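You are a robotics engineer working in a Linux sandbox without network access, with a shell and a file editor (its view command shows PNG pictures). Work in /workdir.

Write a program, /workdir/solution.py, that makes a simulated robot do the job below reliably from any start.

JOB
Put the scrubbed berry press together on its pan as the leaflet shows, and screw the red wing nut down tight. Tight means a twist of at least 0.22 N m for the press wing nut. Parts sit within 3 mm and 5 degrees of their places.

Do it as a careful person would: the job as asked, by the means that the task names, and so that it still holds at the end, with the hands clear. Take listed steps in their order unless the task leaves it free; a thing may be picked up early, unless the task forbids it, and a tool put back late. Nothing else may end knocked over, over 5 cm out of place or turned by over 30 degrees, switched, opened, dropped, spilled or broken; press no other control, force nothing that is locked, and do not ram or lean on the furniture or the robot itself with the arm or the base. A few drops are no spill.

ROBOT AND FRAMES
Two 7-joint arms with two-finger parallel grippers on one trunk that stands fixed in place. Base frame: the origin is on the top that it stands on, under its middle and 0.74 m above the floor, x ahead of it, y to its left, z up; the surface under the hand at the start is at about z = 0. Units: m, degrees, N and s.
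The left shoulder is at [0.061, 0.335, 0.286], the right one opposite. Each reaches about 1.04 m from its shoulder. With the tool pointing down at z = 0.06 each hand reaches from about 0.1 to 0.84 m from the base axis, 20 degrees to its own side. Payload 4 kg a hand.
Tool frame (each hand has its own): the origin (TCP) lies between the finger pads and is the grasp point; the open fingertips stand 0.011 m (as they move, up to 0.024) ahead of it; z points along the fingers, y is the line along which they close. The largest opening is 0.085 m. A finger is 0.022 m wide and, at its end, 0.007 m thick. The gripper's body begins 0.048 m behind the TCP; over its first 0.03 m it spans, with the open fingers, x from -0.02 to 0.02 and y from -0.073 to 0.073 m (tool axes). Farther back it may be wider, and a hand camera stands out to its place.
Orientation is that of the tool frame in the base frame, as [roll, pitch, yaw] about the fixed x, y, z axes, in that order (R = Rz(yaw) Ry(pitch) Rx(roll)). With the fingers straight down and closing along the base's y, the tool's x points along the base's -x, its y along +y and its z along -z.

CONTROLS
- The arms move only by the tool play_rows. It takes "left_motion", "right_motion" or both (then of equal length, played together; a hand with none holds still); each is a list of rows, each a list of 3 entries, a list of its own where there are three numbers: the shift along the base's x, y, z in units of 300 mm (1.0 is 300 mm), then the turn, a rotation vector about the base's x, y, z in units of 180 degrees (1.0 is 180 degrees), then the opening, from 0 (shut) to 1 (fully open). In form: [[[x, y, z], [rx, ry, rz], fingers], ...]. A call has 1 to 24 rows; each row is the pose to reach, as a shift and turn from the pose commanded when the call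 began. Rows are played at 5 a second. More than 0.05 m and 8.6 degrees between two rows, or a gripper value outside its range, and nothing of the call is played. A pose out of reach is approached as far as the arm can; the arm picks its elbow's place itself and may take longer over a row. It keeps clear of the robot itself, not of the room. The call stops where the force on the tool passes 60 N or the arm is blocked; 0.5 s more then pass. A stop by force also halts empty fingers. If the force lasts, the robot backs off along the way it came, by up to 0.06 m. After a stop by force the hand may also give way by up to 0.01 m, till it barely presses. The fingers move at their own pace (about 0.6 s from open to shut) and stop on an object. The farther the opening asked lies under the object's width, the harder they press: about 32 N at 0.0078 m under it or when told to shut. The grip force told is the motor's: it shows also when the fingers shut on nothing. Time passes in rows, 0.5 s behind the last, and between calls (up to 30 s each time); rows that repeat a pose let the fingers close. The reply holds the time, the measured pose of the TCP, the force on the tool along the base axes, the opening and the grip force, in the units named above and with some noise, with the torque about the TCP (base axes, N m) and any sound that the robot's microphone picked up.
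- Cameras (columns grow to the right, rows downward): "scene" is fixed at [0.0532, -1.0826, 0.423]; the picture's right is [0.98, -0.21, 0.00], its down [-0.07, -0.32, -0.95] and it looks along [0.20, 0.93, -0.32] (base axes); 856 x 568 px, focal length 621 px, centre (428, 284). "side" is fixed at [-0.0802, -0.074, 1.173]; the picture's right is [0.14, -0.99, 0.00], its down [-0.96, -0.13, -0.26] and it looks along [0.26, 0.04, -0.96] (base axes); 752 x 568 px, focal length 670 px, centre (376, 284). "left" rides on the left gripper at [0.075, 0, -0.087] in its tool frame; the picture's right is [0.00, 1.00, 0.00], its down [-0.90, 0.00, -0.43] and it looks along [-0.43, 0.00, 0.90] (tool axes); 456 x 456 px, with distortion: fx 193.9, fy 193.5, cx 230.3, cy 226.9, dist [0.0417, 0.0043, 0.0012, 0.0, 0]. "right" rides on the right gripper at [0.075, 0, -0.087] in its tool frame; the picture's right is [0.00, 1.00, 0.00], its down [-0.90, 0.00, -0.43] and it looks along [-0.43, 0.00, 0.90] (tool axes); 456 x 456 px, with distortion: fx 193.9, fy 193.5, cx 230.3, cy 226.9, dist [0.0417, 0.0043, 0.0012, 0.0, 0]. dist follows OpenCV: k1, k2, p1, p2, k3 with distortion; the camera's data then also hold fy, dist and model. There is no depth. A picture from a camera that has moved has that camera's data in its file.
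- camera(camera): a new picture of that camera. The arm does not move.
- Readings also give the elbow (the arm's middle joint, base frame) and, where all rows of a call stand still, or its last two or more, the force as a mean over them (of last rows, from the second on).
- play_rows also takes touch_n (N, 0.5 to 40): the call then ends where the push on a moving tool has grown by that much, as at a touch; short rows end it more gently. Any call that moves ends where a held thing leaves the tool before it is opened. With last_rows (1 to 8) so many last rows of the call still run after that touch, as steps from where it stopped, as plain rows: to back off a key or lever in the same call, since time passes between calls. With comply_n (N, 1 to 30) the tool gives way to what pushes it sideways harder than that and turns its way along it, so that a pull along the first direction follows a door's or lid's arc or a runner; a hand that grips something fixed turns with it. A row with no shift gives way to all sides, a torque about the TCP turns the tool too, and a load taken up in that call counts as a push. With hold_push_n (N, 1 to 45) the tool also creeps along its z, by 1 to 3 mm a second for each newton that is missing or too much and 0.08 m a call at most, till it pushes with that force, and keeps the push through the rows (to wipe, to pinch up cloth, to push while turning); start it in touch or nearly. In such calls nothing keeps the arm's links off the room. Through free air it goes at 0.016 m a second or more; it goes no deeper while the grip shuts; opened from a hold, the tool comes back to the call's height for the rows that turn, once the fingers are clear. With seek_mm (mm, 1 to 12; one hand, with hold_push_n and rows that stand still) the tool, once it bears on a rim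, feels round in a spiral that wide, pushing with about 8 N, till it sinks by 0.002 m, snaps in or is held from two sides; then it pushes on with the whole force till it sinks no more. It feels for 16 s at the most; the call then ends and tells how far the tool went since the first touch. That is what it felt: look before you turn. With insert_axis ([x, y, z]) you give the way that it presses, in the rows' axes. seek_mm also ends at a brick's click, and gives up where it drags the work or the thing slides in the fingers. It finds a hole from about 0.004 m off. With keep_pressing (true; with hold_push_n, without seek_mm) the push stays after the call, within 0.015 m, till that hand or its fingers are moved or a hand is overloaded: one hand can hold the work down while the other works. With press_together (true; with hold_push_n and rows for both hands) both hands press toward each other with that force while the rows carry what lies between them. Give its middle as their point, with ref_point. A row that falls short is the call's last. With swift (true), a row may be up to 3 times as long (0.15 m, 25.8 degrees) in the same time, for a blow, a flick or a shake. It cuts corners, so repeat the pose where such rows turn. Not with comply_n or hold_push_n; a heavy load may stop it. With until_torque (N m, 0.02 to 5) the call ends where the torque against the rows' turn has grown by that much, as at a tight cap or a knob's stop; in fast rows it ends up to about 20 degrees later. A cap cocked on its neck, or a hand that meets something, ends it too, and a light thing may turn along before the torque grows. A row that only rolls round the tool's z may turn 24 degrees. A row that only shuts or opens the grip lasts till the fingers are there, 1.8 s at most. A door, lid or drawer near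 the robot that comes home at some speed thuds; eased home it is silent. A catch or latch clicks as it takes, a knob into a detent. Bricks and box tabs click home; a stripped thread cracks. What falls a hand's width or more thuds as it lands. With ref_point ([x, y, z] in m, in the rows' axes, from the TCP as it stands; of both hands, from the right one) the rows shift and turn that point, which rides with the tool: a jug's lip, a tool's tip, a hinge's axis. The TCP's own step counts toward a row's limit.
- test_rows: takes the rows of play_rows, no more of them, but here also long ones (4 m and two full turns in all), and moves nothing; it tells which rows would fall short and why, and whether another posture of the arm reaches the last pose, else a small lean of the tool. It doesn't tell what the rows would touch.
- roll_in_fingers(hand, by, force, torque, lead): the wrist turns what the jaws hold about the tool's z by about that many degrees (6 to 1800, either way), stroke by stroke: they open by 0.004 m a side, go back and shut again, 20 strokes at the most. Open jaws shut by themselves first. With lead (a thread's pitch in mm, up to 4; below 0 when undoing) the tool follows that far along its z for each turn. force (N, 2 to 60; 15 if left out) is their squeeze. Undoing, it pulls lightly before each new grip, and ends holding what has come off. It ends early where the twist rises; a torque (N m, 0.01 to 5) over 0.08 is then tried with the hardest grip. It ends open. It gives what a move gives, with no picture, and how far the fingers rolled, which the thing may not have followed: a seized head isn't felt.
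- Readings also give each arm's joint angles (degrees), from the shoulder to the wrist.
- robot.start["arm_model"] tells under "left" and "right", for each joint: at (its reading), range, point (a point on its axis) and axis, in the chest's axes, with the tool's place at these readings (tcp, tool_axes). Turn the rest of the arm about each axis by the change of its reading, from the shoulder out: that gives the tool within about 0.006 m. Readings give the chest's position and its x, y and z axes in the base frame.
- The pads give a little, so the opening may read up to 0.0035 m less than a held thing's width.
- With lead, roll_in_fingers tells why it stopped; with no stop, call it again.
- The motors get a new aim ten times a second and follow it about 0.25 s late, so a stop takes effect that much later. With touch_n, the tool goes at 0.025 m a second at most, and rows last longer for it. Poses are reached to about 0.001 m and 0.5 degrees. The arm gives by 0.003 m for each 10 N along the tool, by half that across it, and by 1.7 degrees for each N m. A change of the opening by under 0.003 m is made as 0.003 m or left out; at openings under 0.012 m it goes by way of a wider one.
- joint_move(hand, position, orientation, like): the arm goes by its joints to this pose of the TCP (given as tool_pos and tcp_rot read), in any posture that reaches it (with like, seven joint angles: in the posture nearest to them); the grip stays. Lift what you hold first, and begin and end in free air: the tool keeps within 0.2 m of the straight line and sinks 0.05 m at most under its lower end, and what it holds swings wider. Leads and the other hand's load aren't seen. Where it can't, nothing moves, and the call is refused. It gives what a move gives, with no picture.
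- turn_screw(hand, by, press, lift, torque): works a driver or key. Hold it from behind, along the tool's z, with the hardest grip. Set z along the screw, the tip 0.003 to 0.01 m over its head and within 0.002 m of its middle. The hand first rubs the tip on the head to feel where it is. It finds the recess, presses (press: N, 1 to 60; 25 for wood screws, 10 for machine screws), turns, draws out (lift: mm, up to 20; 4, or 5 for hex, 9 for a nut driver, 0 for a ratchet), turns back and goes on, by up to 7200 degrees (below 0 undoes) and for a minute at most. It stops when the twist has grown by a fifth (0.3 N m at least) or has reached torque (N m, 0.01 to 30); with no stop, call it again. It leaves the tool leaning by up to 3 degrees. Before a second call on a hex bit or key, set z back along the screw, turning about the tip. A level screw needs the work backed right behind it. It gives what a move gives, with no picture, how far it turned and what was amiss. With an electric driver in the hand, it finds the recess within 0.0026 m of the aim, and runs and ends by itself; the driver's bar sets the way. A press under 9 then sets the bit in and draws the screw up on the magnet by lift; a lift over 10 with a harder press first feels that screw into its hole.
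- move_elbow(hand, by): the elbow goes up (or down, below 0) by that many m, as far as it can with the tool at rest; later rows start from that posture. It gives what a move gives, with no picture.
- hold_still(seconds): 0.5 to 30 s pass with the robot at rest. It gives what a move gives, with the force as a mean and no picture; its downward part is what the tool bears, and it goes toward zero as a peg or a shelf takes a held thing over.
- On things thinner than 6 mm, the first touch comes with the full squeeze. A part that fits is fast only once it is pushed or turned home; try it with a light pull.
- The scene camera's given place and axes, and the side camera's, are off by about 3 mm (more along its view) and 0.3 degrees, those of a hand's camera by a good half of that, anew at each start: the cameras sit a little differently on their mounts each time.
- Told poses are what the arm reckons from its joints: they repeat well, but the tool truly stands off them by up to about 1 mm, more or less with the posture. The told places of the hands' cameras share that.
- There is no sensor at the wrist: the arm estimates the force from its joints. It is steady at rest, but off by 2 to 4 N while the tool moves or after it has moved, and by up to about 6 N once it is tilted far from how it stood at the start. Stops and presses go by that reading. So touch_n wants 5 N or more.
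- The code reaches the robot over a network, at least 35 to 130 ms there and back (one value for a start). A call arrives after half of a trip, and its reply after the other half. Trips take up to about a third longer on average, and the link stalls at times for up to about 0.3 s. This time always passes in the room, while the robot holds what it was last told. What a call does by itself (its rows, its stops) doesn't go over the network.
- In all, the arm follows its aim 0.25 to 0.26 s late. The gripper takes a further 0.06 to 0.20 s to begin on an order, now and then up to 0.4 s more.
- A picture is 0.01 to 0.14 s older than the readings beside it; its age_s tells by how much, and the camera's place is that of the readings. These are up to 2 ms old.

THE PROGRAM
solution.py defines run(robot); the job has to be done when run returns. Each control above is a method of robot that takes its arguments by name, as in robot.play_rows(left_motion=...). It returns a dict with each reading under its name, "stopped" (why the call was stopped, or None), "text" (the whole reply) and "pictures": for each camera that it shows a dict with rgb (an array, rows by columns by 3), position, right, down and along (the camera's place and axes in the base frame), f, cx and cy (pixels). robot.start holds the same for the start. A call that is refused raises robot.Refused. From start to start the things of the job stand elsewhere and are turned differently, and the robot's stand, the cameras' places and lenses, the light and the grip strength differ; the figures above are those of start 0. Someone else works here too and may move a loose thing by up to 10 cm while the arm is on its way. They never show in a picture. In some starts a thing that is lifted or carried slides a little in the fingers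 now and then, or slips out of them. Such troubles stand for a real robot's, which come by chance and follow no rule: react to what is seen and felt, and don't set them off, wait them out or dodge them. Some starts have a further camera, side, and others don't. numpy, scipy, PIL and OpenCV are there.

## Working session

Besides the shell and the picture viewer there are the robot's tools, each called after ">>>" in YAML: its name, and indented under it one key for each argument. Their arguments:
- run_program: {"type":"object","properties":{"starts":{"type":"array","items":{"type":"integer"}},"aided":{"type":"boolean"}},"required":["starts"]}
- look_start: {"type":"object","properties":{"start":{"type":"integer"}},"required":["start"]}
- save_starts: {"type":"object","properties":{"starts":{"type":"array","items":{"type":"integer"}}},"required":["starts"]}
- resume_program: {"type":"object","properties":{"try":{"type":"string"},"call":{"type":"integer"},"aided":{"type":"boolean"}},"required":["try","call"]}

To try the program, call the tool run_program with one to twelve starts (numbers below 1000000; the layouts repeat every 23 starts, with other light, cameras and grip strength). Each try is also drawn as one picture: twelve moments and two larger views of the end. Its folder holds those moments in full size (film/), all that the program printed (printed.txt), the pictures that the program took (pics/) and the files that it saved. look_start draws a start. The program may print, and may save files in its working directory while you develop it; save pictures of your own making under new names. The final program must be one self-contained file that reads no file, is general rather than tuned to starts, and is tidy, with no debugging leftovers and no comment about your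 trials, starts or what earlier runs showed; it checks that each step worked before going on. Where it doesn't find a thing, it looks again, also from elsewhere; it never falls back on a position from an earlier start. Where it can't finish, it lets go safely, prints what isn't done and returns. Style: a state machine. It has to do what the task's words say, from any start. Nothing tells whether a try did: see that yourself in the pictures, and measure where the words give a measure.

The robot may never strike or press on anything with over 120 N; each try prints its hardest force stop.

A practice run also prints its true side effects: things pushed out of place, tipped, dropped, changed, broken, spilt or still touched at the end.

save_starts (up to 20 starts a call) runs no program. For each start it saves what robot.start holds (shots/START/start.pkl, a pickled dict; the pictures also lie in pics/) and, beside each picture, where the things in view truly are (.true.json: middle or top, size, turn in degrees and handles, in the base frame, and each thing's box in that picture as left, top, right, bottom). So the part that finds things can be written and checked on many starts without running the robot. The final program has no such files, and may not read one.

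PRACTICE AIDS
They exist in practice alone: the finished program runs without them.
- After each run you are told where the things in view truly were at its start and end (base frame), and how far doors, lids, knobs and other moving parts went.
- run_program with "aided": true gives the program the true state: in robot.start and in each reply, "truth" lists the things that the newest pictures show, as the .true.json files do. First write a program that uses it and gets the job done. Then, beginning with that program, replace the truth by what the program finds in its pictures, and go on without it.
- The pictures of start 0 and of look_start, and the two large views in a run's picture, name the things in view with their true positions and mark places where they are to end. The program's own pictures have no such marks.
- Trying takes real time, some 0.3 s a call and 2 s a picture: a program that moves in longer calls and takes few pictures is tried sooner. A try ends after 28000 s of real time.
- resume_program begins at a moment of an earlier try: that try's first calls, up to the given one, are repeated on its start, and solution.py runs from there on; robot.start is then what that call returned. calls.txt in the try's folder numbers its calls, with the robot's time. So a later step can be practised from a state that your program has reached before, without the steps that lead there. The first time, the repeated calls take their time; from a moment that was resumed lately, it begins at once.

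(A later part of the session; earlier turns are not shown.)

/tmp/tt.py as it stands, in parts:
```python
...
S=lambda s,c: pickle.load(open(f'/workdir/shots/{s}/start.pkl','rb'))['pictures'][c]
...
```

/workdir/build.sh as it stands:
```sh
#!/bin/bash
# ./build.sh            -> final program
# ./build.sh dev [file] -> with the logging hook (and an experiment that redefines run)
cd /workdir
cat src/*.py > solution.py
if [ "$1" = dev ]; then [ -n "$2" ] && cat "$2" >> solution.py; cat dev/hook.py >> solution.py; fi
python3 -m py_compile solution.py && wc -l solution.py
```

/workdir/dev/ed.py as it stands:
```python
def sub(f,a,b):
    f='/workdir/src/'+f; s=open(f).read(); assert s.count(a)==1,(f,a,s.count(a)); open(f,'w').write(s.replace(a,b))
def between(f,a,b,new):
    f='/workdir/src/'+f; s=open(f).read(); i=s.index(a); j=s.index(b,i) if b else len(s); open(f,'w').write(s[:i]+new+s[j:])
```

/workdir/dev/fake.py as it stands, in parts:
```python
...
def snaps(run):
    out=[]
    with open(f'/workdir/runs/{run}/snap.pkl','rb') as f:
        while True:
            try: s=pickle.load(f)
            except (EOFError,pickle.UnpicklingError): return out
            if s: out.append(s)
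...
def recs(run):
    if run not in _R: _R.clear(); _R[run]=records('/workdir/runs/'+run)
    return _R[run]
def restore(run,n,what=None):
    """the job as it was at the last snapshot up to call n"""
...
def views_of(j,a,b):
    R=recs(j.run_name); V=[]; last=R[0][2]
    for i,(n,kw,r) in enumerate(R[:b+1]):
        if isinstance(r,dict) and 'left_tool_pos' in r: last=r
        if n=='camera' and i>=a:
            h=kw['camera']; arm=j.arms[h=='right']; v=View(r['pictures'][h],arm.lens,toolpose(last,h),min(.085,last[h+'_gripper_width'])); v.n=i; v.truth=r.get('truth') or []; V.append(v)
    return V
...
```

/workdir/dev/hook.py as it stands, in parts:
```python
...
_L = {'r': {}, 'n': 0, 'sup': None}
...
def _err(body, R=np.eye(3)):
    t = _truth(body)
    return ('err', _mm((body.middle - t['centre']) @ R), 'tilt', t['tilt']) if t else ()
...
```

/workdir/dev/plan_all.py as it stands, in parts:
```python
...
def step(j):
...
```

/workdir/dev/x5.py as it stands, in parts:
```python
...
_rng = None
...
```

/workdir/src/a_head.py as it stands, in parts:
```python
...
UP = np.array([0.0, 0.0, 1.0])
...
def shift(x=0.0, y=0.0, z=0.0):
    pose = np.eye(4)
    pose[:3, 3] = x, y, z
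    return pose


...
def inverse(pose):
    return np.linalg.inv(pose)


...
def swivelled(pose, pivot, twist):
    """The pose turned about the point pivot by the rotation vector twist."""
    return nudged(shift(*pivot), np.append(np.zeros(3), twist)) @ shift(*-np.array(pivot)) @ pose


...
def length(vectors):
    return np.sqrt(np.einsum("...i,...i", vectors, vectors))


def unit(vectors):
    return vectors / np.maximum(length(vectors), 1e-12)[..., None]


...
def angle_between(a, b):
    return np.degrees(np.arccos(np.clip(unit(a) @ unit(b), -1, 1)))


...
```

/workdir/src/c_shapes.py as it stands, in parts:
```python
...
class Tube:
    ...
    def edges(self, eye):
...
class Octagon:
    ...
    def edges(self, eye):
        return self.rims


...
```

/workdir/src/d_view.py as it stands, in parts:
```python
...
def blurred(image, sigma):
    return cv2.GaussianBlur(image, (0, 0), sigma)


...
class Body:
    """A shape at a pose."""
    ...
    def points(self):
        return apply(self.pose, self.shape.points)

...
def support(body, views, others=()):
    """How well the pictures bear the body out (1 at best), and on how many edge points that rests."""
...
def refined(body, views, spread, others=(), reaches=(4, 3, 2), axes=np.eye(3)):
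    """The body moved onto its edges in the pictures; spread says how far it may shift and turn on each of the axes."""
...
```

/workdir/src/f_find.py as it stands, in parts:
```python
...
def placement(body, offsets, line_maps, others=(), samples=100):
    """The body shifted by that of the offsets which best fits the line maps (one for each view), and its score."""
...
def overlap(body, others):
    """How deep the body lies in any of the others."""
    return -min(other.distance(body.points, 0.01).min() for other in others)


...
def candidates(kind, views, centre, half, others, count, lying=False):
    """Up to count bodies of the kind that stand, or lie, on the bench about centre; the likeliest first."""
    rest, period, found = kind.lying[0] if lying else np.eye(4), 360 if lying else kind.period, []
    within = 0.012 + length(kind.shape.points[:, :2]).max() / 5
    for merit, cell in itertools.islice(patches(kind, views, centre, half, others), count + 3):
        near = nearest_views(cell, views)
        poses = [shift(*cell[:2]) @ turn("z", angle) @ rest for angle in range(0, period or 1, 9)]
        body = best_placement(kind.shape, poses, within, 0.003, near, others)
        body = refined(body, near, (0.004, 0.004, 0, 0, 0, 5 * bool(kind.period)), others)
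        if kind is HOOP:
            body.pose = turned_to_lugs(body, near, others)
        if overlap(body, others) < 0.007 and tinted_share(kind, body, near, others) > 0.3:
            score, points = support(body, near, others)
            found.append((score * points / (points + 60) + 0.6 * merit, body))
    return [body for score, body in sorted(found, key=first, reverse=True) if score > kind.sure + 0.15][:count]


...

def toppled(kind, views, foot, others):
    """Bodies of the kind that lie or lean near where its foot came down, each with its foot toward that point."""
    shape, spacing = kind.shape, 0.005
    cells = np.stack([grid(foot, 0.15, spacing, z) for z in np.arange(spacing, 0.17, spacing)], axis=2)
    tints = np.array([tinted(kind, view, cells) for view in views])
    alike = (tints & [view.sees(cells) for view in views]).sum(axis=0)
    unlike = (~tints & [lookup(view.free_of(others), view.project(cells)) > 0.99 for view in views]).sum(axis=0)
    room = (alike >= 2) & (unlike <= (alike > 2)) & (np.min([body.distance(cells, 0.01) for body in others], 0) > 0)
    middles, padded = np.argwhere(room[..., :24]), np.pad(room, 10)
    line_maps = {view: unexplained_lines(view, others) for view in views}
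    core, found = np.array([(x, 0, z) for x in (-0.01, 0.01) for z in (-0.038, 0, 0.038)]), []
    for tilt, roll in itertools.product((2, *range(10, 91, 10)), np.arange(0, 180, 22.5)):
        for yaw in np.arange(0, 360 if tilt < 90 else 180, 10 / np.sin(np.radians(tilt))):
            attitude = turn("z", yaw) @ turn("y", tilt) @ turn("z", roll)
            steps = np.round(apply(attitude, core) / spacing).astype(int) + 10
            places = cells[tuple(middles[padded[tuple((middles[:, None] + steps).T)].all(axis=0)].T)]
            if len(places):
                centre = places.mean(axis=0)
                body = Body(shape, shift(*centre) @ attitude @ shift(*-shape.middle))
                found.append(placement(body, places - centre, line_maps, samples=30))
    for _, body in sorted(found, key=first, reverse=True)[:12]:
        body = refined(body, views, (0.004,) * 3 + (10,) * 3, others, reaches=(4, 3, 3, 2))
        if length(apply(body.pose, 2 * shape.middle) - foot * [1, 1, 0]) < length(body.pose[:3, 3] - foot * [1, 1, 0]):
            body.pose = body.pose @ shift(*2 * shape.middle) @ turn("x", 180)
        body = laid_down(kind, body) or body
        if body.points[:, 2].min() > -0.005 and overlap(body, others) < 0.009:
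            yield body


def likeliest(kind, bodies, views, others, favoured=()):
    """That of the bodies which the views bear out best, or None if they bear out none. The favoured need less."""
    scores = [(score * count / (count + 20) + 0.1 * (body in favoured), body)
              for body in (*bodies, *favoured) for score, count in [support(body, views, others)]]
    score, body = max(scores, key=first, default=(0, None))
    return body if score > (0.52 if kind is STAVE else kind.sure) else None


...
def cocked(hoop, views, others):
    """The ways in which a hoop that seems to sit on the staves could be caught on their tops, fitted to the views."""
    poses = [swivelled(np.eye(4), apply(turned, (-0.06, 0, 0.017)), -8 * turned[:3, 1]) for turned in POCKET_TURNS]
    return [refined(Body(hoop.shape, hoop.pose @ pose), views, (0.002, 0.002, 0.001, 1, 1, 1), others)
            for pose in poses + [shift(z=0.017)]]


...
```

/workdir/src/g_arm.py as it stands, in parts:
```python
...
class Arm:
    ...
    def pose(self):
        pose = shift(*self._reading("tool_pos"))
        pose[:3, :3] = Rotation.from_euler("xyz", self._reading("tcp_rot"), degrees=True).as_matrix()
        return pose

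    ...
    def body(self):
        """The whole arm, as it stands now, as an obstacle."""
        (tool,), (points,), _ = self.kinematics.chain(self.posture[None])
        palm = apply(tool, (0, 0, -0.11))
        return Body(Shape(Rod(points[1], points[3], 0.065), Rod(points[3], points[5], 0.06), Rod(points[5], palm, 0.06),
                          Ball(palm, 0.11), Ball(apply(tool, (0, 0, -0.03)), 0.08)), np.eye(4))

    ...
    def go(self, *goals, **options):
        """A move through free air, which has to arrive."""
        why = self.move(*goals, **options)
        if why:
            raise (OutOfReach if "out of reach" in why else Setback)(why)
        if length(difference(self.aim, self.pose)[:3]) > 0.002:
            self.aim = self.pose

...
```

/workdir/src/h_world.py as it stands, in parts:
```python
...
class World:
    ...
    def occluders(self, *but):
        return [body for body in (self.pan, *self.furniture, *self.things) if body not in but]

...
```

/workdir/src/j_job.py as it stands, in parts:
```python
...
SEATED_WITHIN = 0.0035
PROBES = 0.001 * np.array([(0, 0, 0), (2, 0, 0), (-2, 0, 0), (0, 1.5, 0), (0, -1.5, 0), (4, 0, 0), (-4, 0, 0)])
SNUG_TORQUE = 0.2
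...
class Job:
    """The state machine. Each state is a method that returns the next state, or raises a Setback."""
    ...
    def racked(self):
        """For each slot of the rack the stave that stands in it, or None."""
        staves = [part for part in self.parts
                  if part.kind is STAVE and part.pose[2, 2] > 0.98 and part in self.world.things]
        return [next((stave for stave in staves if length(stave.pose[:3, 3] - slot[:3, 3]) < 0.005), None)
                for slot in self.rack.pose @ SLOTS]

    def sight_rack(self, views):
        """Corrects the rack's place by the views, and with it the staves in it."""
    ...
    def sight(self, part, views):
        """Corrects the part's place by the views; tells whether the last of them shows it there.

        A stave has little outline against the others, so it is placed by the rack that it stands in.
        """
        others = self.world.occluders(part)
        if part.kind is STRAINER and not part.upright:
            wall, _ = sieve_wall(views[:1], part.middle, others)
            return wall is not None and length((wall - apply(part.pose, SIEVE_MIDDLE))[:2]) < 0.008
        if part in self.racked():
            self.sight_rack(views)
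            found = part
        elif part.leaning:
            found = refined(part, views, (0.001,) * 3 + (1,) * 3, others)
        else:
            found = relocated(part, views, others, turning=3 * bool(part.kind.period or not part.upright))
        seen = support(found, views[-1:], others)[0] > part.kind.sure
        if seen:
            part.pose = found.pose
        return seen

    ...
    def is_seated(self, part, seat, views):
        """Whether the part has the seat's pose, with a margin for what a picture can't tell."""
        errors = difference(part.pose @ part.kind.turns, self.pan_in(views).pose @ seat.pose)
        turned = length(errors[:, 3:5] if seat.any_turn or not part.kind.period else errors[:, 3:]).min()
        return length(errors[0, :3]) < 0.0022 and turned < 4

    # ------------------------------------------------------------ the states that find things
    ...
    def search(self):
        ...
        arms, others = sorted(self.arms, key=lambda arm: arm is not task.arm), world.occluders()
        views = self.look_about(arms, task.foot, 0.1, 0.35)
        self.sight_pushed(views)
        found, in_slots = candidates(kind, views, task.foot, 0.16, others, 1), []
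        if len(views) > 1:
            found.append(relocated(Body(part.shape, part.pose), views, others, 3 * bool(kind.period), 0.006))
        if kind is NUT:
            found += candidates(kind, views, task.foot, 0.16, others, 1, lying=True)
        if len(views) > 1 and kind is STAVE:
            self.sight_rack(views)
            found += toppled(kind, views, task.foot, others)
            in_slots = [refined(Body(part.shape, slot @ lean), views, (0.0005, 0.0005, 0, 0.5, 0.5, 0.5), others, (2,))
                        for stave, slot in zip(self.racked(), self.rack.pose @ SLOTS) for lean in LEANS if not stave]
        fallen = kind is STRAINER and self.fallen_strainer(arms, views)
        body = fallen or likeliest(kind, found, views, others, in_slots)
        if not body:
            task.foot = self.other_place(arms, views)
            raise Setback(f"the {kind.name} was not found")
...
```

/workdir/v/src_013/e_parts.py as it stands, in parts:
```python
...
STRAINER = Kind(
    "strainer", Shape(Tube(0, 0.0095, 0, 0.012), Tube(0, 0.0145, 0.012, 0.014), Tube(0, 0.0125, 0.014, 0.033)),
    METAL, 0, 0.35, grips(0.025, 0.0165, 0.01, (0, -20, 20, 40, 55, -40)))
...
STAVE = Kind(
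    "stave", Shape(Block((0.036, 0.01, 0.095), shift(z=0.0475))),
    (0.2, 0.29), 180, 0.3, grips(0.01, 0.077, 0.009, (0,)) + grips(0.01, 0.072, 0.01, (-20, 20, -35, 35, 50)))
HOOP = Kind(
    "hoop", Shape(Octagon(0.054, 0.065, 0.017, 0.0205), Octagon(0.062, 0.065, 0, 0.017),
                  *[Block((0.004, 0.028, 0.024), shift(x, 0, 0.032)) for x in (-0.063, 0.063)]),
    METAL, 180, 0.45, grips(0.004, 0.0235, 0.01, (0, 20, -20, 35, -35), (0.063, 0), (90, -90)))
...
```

```bash
cd /workdir/dev && cat > t70.py <<'E'
from plan_all import *
run='026_start46'; R=recs(run); S=[s for s in snaps(run) if s['what']=='search' and s['n']>280]
truth=np.array([.194,.087,.06]); Y=unit(np.array([-.98,.148,.1]))
def polished(body, views, others):
    line_maps = {view: blurred(view.lines, 1) for view in views}
    offsets = 0.002 * np.array(list(itertools.product(range(-2, 3), repeat=3)))
    poses = [swivelled(body.pose, body.middle, body.pose[:3, :3] @ twist) for twist in itertools.product((-4, 0, 4), (-4, 0, 4), range(-40, 41, 10))]
    best = max((placement(Body(body.shape, pose), offsets, line_maps, samples=60) for pose in poses), key=first)[1]
    return refined(best, views, (0.002,) * 3 + (3,) * 3, others, reaches=(3, 2))
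def show(b,V,others): return '%.2f %s roll %d'%(support(b,V,others)[0],np.round((b.middle-truth)*1e3),min(angle_between(b.pose[:3,1],Y),angle_between(b.pose[:3,1],-Y)))
for s in S[:11]:
    a=s['n']; cams=[i for i in range(a+1,min(a+16,len(R))) if R[i][0]=='camera'][:4]
    j=restore(run,a,'search'); V=views_of(j,a+1,cams[-1]); p=j.task.part
    if p in j.world.things: j.world.things.remove(p)
    others=j.world.occluders(); j.sight_rack(V); t0=time.time()
    B=sorted(toppled(STAVE,V,j.task.foot,others),key=lambda b:-support(b,V,others)[0]); t1=time.time()
    print(a,' | '.join(show(b,V,others)+' -> '+show(polished(b,V,others),V,others) for b in B[:2]),round(t1-t0),round(time.time()-t1),flush=True)
E
python3 t70.py
```

```text
291 0.40 [5. 4. 9.] roll 10 -> 0.55 [ 0.  0. -1.] roll 0 | 0.35 [7. 4. 6.] roll 16 -> 0.55 [ 0.  0. -1.] roll 0 43 2
323 0.53 [1. 2. 4.] roll 0 -> 0.60 [ 0.  0. -1.] roll 1 | 0.49 [ 3.  4. 10.] roll 4 -> 0.60 [ 0.  0. -1.] roll 1 40 2
355 0.46 [6. 3. 5.] roll 16 -> 0.64 [-0. -0. -0.] roll 0 | 0.43 [-0.  6. 18.] roll 5 -> 0.50 [ 3.  5. 16.] roll 0 30 2
367 0.37 [5. 2. 5.] roll 16 -> 0.50 [ 1.  0. -0.] roll 4 | 0.36 [ 18.  20. -33.] roll 81 -> 0.44 [ 17.  23. -36.] roll 82 45 2
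397 0.43 [6. 2. 5.] roll 17 -> 0.61 [ 0.  0. -1.] roll 0 | 0.42 [ 6.  7. 19.] roll 4 -> 0.50 [ 2.  5. 14.] roll 0 47 2
428 0.43 [5. 4. 9.] roll 9 -> 0.53 [-0. -0. -0.] roll 0 | 0.35 [6. 4. 4.] roll 11 -> 0.53 [-0. -0. -0.] roll 0 43 2
440 0.42 [4. 1. 4.] roll 18 -> 0.61 [-0. -0. -0.] roll 0 | 0.32 [ 8.  7. 11.] roll 20 -> 0.41 [3. 1. 6.] roll 12 42 2
468 0.47 [ 2.  6. 19.] roll 3 -> 0.47 [ 3.  5. 15.] roll 1 | 0.42 [6. 3. 7.] roll 17 -> 0.60 [ 0. -0. -1.] roll 0 42 2
500 0.47 [ 3.  5. 14.] roll 2 -> 0.47 [ 3.  5. 14.] roll 2 | 0.37 [8. 5. 4.] roll 15 -> 0.47 [ 2.  1. -2.] roll 4 45 2
513 0.41 [6. 3. 7.] roll 17 -> 0.58 [-0.  0.  0.] roll 0 | 0.34 [ 3.  1. 10.] roll 15 -> 0.45 [4. 3. 4.] roll 6 44 2
541 0.41 [ 5.  5. 13.] roll 10 -> 0.52 [ 2.  4. 13.] roll 1 | 0.38 [ 4.  6. 16.] roll 9 -> 0.47 [ 1.  5. 19.] roll 3 44 2
```

```bash
cd /workdir/dev && python3 - <<'E'
from ed import *
sub('f_find.py','''def toppled(kind, views, foot, others):''','''def polished(body, views, others):
    """The long body moved to the best pose close by. A plain fit may lay it on the wrong ones of its parallel edges."""
    axes, line_maps = body.pose[:3, :3], {view: blurred(view.lines, 1) for view in views}
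    offsets = 0.002 * np.array(list(itertools.product(range(-2, 3), range(-2, 3), range(-8, 9, 2)))) @ axes.T
    poses = [swivelled(body.pose, body.middle, axes @ twist)
             for twist in itertools.product((-4, 0, 4), (-4, 0, 4), range(-40, 41, 10))]
    _, body = max((placement(Body(body.shape, pose), offsets, line_maps, samples=60) for pose in poses), key=first)
    return refined(body, views, (0.002,) * 3 + (3,) * 3, others, reaches=(3, 2))


def toppled(kind, views, foot, others):''')
sub('f_find.py','''    for _, body in sorted(found, key=first, reverse=True)[:12]:
        body = refined(body, views, (0.004,) * 3 + (10,) * 3, others, reaches=(4, 3, 3, 2))
        if length(''','''    bodies = [refined(body, views, (0.004,) * 3 + (10,) * 3, others, reaches=(4, 3, 3, 2))
              for _, body in sorted(found, key=first, reverse=True)[:12]]
    bodies.sort(key=lambda body: -support(body, views, others)[0])
    for body in bodies + [polished(body, views, others) for body in bodies[:5]]:
        if length(''')
E
sed -i '/^def polished/,/^def show/{/^def show/!d}' t70.py; sed -i "s/' | '.join(show(b,V,others)+' -> '+show(polished(b,V,others),V,others) for b in B\[:2\])/' | '.join(show(b,V,others) for b in B[:6])/" t70.py; python3 t70.py; cat x5.py
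```

```text
291 0.40 [5. 4. 9.] roll 10 | 0.35 [7. 4. 6.] roll 16 | 0.30 [ 4. 19.  2.] roll 10 48 0
323 0.53 [1. 2. 4.] roll 0 | 0.49 [ 3.  4. 10.] roll 4 | 0.47 [4. 3. 7.] roll 7 | 0.40 [1. 3. 9.] roll 9 | 0.39 [1. 2. 8.] roll 6 | 0.30 [12.  2.  1.] roll 16 44 0
355 0.46 [6. 3. 5.] roll 16 | 0.43 [-0.  6. 18.] roll 5 | 0.42 [1. 2. 3.] roll 30 | 0.40 [8. 6. 5.] roll 6 | 0.38 [13. -3.  1.] roll 8 | 0.30 [14. -5.  8.] roll 27 35 0
367 0.40 [111.  -6. -30.] roll 51 | 0.37 [5. 2. 5.] roll 16 | 0.36 [ 18.  20. -33.] roll 81 | 0.35 [ 7.  9. 11.] roll 5 | 0.29 [13.  5.  4.] roll 23 | 0.27 [13.  8.  5.] roll 9 46 0
397 0.43 [6. 2. 5.] roll 17 | 0.42 [ 6.  7. 19.] roll 4 | 0.41 [2. 3. 6.] roll 11 | 0.37 [ 5.  7. 21.] roll 27 | 0.36 [ 3.  8. 25.] roll 5 | 0.34 [-6.  1. 12.] roll 56 42 0
428 0.43 [5. 4. 9.] roll 9 | 0.35 [6. 4. 4.] roll 11 | 0.25 [ 72. -13.   6.] roll 32 | 0.20 [20.  3.  6.] roll 28 | 0.17 [8. 4. 9.] roll 11 39 0
440 0.42 [4. 1. 4.] roll 18 | 0.32 [ 8.  7. 11.] roll 20 | 0.32 [ 9. 10.  8.] roll 21 | 0.30 [ 4.  2. 10.] roll 13 | 0.29 [12.  4.  7.] roll 13 | 0.28 [ 11.  27. -34.] roll 86 39 0
468 0.47 [ 2.  6. 19.] roll 3 | 0.42 [6. 3. 7.] roll 17 | 0.33 [110. -18.   5.] roll 33 | 0.31 [72. -9. 14.] roll 37 | 0.30 [ 70. -10.   9.] roll 39 | 0.25 [5. 2. 5.] roll 17 38 0
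500 0.47 [ 3.  5. 14.] roll 2 | 0.37 [8. 5. 4.] roll 15 | 0.32 [104. -17.   4.] roll 37 | 0.29 [6. 3. 5.] roll 16 | 0.28 [ 4. 10.  4.] roll 11 | 0.26 [ 8. 17.  7.] roll 6 40 0
513 0.41 [6. 3. 7.] roll 17 | 0.34 [ 3.  1. 10.] roll 15 | 0.26 [-3.  4. 14.] roll 29 | 0.25 [112.  -0.   3.] roll 22 39 0
541 0.47 [ 1.  5. 19.] roll 4 | 0.41 [ 5.  5. 13.] roll 10 | 0.38 [ 4.  6. 16.] roll 9 | 0.31 [101.   3.  -9.] roll 66 | 0.29 [ 74. -13.   5.] roll 36 | 0.27 [ 45.   3. -15.] roll 78 39 0


# ---- experiment: staves only, with dropped ones
_rng = None
_drops = []
Job.open_seats = property(lambda s: [seat for seat in SEATS[6:14] if not any(p.seat is seat for p in s.parts)])
_grasp = Job.grasp
def grasp(self):
    global _rng
    task, arm = self.task, self.task.arm
    if _rng is None:
        _rng = np.random.default_rng(int(abs(self.readings.robot.start['left_tool_pos'][0] * 1e4)))
        _drops.extend(sorted(_rng.choice(7, 3, replace=False).tolist()))
    done = 8 - sum(r is not None for r in self.racked())
    if not (task.part in self.racked() and _drops and done >= _drops[0]):
        return _grasp(self)
    _drops.pop(0)
    arm.set_opening(0)
    task.hold = inverse(task.part.pose) @ arm.pose
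    self.world.things.remove(task.part)
    h = _rng.choice([0.03, 0.04, 0.06, 0.1])
    start = arm.pose
    arm.go(shift(z=0.025) @ start, stride=0.01)
    off = _rng.normal(size=6) * [0.002, 0.002, 0, 2, 2, 1]
    arm.go(nudged(shift(z=h) @ start, off), stride=0.02)
    print('@%d DROP' % _L['n'], h, np.round(off * [1e3, 1e3, 1, 1, 1, 1], 1).tolist(), 'racked', 8 - done)
    arm.grip = 0.02
    arm.go(shift(z=0.01) @ arm.aim, pause=2)
    raise Setback('dropped on purpose')
Job.grasp = grasp
```

```bash
cd /workdir/dev && python3 - <<'E'
from ed import *
sub('f_find.py','''        if body.points[:, 2].min() > -0.005 and overlap(body, others) < 0.009:
''','''        if body.points[:, 2].min() > -0.005 and overlap(Body(shape, body.pose @ shift(z=0.008)), others) < 0.009:
''')
sub('f_find.py','''    """Bodies of the kind that lie or lean near where its foot came down, each with its foot toward that point."""
''','''    """Bodies of the kind that lie or lean near where its foot came down, each with its foot toward that point.

    The foot may be wedged in a slot, and so lie inside the shape of the rack.
    """
''')
E
python3 t70.py | cut -c1-220
```

```text
291 0.55 [ 0.  0. -1.] roll 0 | 0.55 [ 0.  0. -1.] roll 0 | 0.55 [ 0.  0. -1.] roll 0 | 0.55 [ 0.  0. -1.] roll 0 | 0.40 [5. 4. 9.] roll 10 | 0.39 [ 18.  23. -36.] roll 75 39 0
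323 0.61 [ 0.  0. -1.] roll 1 | 0.61 [ 0.  0. -1.] roll 1 | 0.60 [ 0.  0. -1.] roll 1 | 0.60 [ 0.  0. -1.] roll 1 | 0.60 [ 0.  0. -1.] roll 1 | 0.53 [1. 2. 4.] roll 0 40 0
355 0.64 [ 1.  0. -1.] roll 1 | 0.64 [-0. -0. -0.] roll 0 | 0.64 [-0. -0. -0.] roll 0 | 0.64 [-0. -0. -0.] roll 0 | 0.64 [-0. -0. -0.] roll 0 | 0.53 [ 4.  0. -2.] roll 19 33 0
367 0.61 [-0.  0.  0.] roll 0 | 0.61 [-0.  0.  0.] roll 0 | 0.61 [-0.  0.  0.] roll 0 | 0.49 [ 1.  0. -1.] roll 4 | 0.43 [ 5.  7. -0.] roll 5 | 0.37 [5. 2. 5.] roll 16 45 0
397 0.62 [-0.  0. -1.] roll 0 | 0.62 [ 0.  0. -1.] roll 0 | 0.61 [ 0.  0. -1.] roll 0 | 0.61 [ 0.  0. -1.] roll 0 | 0.61 [ 1.  0. -1.] roll 2 | 0.61 [ 1.  0. -1.] roll 2 47 0
428 0.54 [-0. -0. -1.] roll 0 | 0.54 [-0. -0. -0.] roll 0 | 0.53 [-0. -0. -0.] roll 0 | 0.53 [-0. -0. -0.] roll 0 | 0.53 [-0. -0. -0.] roll 0 | 0.43 [5. 4. 9.] roll 9 44 0
440 0.61 [-0. -0. -0.] roll 0 | 0.61 [-0.  0. -0.] roll 0 | 0.61 [ 0.  0. -1.] roll 0 | 0.60 [ 0.  0. -0.] roll 0 | 0.60 [ 0.  0. -1.] roll 0 | 0.60 [-0.  0. -0.] roll 0 43 0
468 0.60 [ 0. -0. -1.] roll 0 | 0.60 [ 0. -0. -1.] roll 0 | 0.60 [ 0. -0. -1.] roll 0 | 0.60 [ 0. -0. -1.] roll 0 | 0.60 [ 0. -0. -1.] roll 0 | 0.60 [ 0. -0. -1.] roll 0 42 0
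500 0.57 [ 0.  1. -2.] roll 1 | 0.56 [ 0.  0. -2.] roll 0 | 0.55 [ 1. -0. -2.] roll 1 | 0.54 [ 0.  0. -2.] roll 0 | 0.54 [ 0.  0. -2.] roll 0 | 0.54 [ 0.  0. -2.] roll 0 45 0
513 0.58 [-0. -0.  0.] roll 0 | 0.58 [-0. -0.  0.] roll 0 | 0.57 [-0. -0.  0.] roll 0 | 0.57 [-0. -0. -0.] roll 0 | 0.52 [ 0.  1. -0.] roll 0 | 0.50 [ 6.  3. -1.] roll 7 43 0
541 0.59 [-0. -0. -0.] roll 0 | 0.58 [-0. -0. -0.] roll 0 | 0.47 [ 1.  5. 19.] roll 4 | 0.41 [ 5.  5. 13.] roll 10 | 0.38 [ 4.  6. 16.] roll 9 | 0.36 [ 4.  0. -2.] roll 17 41 0
```

```bash
cd /workdir/dev && python3 - <<'E'
from ed import *
sub('f_find.py','(0.52 if kind is STAVE else kind.sure)','(0.5 if kind is STAVE else kind.sure)')
sub('j_job.py','''        others = self.world.occluders(part)
        if part.kind is STRAINER and not part.upright:''','''        others, sure = self.world.occluders(part), part.kind.sure
        if part.kind is STRAINER and not part.upright:''')
sub('j_job.py','''            self.sight_rack(views)
            found = part
''','''            self.sight_rack(views)
            found, sure = part, sure / 2
''')
sub('j_job.py','others)[0] > part.kind.sure\n        if seen:','others)[0] > sure\n        if seen:')
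sub('j_job.py','PROBES = 0.001 * np.array([(0, 0, 0), (2, 0, 0), (-2, 0, 0), (0, 1.5, 0), (0, -1.5, 0), (4, 0, 0), (-4, 0, 0)])',
 'PROBES = 0.001 * np.array([(0, 0, 0), (2, 0, 0), (-2, 0, 0), (0, 1.5, 0), (0, -1.5, 0), (4, 0, 0), (-4, 0, 0),\n                           (6, 0, 0), (-6, 0, 0)])')
E
cat > t71.py <<'E'
from plan_all import *
run='026_start46'; a=291; R=recs(run)
j=restore(run,a,'search'); V=views_of(j,a+1,300); p=j.task.part
if p in j.world.things: j.world.things.remove(p)
others=j.world.occluders(); j.sight_rack(V)
b=likeliest(STAVE,list(toppled(STAVE,V,j.task.foot,others)),V,others); p.pose=b.pose; j.world.things.append(p); print(p.middle,p.leaning,p in j.racked())
for k in range(3): print(step(j))
E
python3 t71.py; grep -h "sight stave" ../runs/026_start{37,42,46}/printed.txt | awk '{print $4,$5}' | tr -d '[,' | sort -k2 -n | head -20 | tr '\n' ';'; grep -h "sight stave False" ../runs/02[3-6]*/printed.txt
```

```text
[0.1941 0.0871 0.0594] True False
sta/19:0.8r2 
sta:0.7r0 
sta:0.6r0 
False 0.2;False 0.28;False 0.28;True 0.34;True 0.5;True 0.59;True 0.6;True 0.61;True 0.61;True 0.61;True 0.63;True 0.64;True 0.64;True 0.64;True 0.65;True 0.65;True 0.66;True 0.66;True 0.67;True 0.67;@430 sight stave False [0.26, 92.0] [0.2, -0.0] err [-1.4, 0.6, -0.5] tilt 0
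@361 sight stave False [0.28, 92.0] [-0.1, -0.2] err [-0.5, 0.3, -0.5] tilt 0
@230 sight stave False [0.28, 88.0] [-0.5, 0.3] err [-0.6, 0.6, -0.5] tilt 0
@249 sight stave False [0.2, 88.0] [0.2, -0.7] err [-1.2, 0.4, -0.5] tilt 0
```

```bash
cd /workdir/dev && python3 - <<'E'
from ed import *
sub('j_job.py','''        """Whether the part has the seat's pose, with a margin for what a picture can't tell."""
''','''        """Whether the part has the seat's pose, with a margin for what a picture can't tell."""
        others = self.world.occluders(part)
        if part.kind is HOOP and likeliest(HOOP, [part, *cocked(part, views, others)], views, others) is not part:
            return False
''')
sub('j_job.py','''        if len(views) > 1 and kind is STAVE:
''','''        if kind is HOOP:
            home = Body(part.shape, world.pan.pose @ task.seat.pose)
            found += [home, *cocked(home, views, others)]
        if len(views) > 1 and kind is STAVE:
''')
E
cd ..
for r in runs/01[689]_* runs/02[36]_*; do [ -f $r/printed.txt ] && awk -v r=$r '/CHOOSE/{k=$3" "$4} /Setback/{s=$0; sub(/stopped in row [0-9]* \(.* hand\): /,"",s); print substr(s,1,62), "|", k}' $r/printed.txt; done | sed 's/ [0-9]*$//; s/ ASIDE$//' | sort | uniq -c | sort -rn | head -50; ls -d runs/01[689]_* runs/02[36]_* | wc -l; cat dev/slips.py | head -30
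```

```text
     38 Setback in search: the wing nut was not found | wing nut
     28 Setback in choose: no grip on the stave | stave
     20 Setback in choose: no grip on the wing nut | collar
     13 Setback in search: the strainer was not found | strainer
     13 Setback in search: the stave was not found | stave
     12 Setback in regrip: left hand out of reach, approached as far a | wing nut
     11 Setback in approach: the spacer is not where it was | spacer
      9 Setback in choose: no grip on the spacer | spacer
      8 Setback in approach: the stave is not where it was | stave
      6 Setback in inspect_nut: left hand out of reach, approached as  | wing nut
      6 Setback in grasp: the held thing left the tool; the commanded  | wing nut
      6 Setback in grasp: the held thing left the tool; the commanded  | stave
      6 Setback in choose: no grip on the strainer | strainer
      5 Setback in search: the arm took another posture | strainer
      5 Setback in grasp: the held thing left the tool; the commanded  | drain plate
      4 Setback in search: left hand out of reach, approached as far a | strainer
      4 Setback in grasp: the held thing left the tool; the commanded  | spacer
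      4 Setback in check: the hoop is not seen in its place | hoop
      4 Setback in approach: the strainer is not where it was | strainer
      3 Setback in grasp: the held thing left the tool; the commanded  | collar
      3 Setback in approach: the press plate is not where it was | press plate
      2 Setback in screw: left hand out of reach, approached as far as | wing nut
      2 Setback in grasp: the held thing left the tool; the commanded  | press plate
      2 Setback in check: the stave is not seen in its place | stave
      2 Setback in carry: the held thing left the tool; the commanded  | stave
      1 Setback in survey: the arm took another posture |
      1 Setback in search: the arm took another posture | wing nut
      1 Setback in insert: the stave did not go home | stave
      1 Setback in grasp: the stave is not between the fingers | stave
      1 Setback in carry: the held thing left the tool; the commanded  | wing nut
      1 Setback in carry: the force on the tool passed its limit at 65 | wing nut
      1 Setback in carry: the force on the tool passed its limit at 63 | wing nut
      1 Setback in carry: the force on the tool passed its limit at 62 | wing nut
      1 Setback in carry: the arm was blocked; the commanded pose is n | wing nut
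      1 Setback in carry: stopped (right hand): the held thing left th | press plate
      1 Setback in carry: no way to the seat of the wing nut | wing nut
      1 Setback in approach: the wing nut is not where it was | wing nut
      1 Setback in approach: the hoop is not where it was | hoop
      1 Setback in approach: the drain plate is not where it was | drain plate
      1 Setback in approach: the collar is not where it was | collar
52
"""natural slips: what, from which height, how it landed"""
import sys,pickle,glob,subprocess,numpy as np
runs=[f.split('/')[1] for p in sys.argv[1:] for f in subprocess.run(f'grep -l "left the tool" runs/{p}/printed.txt',shell=True,capture_output=True,text=True).stdout.split()]
for run in runs:
    ev=[]; pre=None
    with open(f'runs/{run}/log.pkl','rb') as f:
        i=-1
        while True:
            try: n,kw,r=pickle.load(f)
            except Exception: break
            i+=1
            if not isinstance(r,dict): continue
            if 'left the tool' in (r.get('stopped') or ''):
                h=kw.get('hand') or ('left' if 'left_motion' in kw else 'right'); p=np.array(r[h+'_tool_pos'])
                ev.append(dict(i=i,n=n,p=p,z0=last[h+'_tool_pos'][2],rot=r[h+'_tcp_rot'],w=last[h+'_gripper_width'],seen={}))
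            if 'left_tool_pos' in r: last=r
            for e in ev:
                if n=='camera' and i<e['i']+14:
                    for t in r.get('truth') or ():
                        if np.hypot(*(np.array(t['centre'][:2])-e['p'][:2]))<0.13 and (t['tilt']>3 or np.hypot(*(np.array(t['centre'][:2])-e['p'][:2]))<0.03): e['seen'][t['name'][-8:],tuple(t['centre'])]=t['tilt']
    for e in ev: print(run,e['i'],e['n'],'w',e['w'],'z',e['z0'],e['p'],np.round(e['rot'][:2]),list(e['seen'].items())[-3:])
```

```bash
cd /workdir && sed -e '/^Job.open_seats/d' -e 's/_rng.choice(7, 3, replace=False)/_rng.choice(7, 2, replace=False)/' -e 's/staves only, with dropped ones/dropped staves, hoop held by the end of its lug/' dev/x5.py > dev/x10.py && cat >> dev/x10.py <<'E'
_grasp5, _sagged, _H = Job.grasp, sagged, {'n': 0, 'blind': False}
def grasp(self):
    task, arm = self.task, self.task.arm
    if task.part.kind is not HOOP:
        return _grasp5(self)
    _H['n'] += 1
    _H['blind'] = False
    if _H['n'] > 1:
        return _grasp5(self)
    up, _H['blind'] = _rng.uniform(0.011, 0.0155), _rng.random() < 0.5
    print('@%d DROP hoop held high' % _L['n'], round(up, 4), 'blind', _H['blind'])
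    arm.go(shift(z=up) @ arm.aim, pause=1)
    out = _grasp5(self)
    if task.hold is not None:
        task.hold = inverse(task.part.pose) @ task.way.end
    return out
Job.grasp = grasp
def sagged(hoop, view, pivot):
    out = _sagged(hoop, view, pivot)
    print('@%d swung sagged' % _L['n'], out is not hoop, round(angle_between(out.pose[:3, 2], UP), 1), *_err(out))
    return hoop if _H['blind'] else out
E
./build.sh dev dev/x10.py && awk 'length>120' src/*.py; cd dev; (python3 plan_all.py 14 3 > /tmp/a.txt & python3 plan_all.py 0 19 > /tmp/b.txt; wait; cat /tmp/a.txt /tmp/b.txt)
```

```text
2273 solution.py
14 str:0.8r0 dra:1.2r0 pre:0.8r0 spa:0.5r0 spa:0.6r0 spa:0.9l3 sta:0.7l1 sta:0.9l1 sta:0.7l3 sta:0.7l3 sta:0.8r0 sta:0.7r0 sta:0.9r1 sta:0.6r2 hoo:1.0l0 col:1.0l1s  41
3 str:0.8r0 dra:1.2r3[ASIDE](8s) dra:0.9r0 pre:0.8r0 spa:0.6r0 spa:0.6r0 spa:0.8r1 sta:0.6r0 sta:0.6r1 sta:0.6r1 sta:0.6r0 sta:0.6r0 sta:0.7r0 sta:0.7r1 sta:0.6r1 hoo:1.0l2 col:0.6l0  52
0 str:0.7l0 dra:1.0l0 pre:1.0r0 spa:0.7r0 spa:0.7r0 spa:0.9r0 sta:0.7l0 sta:0.7l0 sta:0.6l1 sta:0.6l1 sta:0.7l1 sta:0.9l0 sta:0.7l1 sta:0.8l1 hoo:1.2r0 col:1.1l0  42
19 str:0.7r0 dra:1.0r0 pre:1.0r0 spa:0.5r0 spa:0.5r0 spa:0.8r1 sta:0.6r2 sta:0.9r1 sta:0.6r1 sta:0.8l1 sta:0.9l1 sta:1.1l1 sta:1.2l1 sta:1.3l3 hoo:1.0l0 col:0.6l1  42
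```

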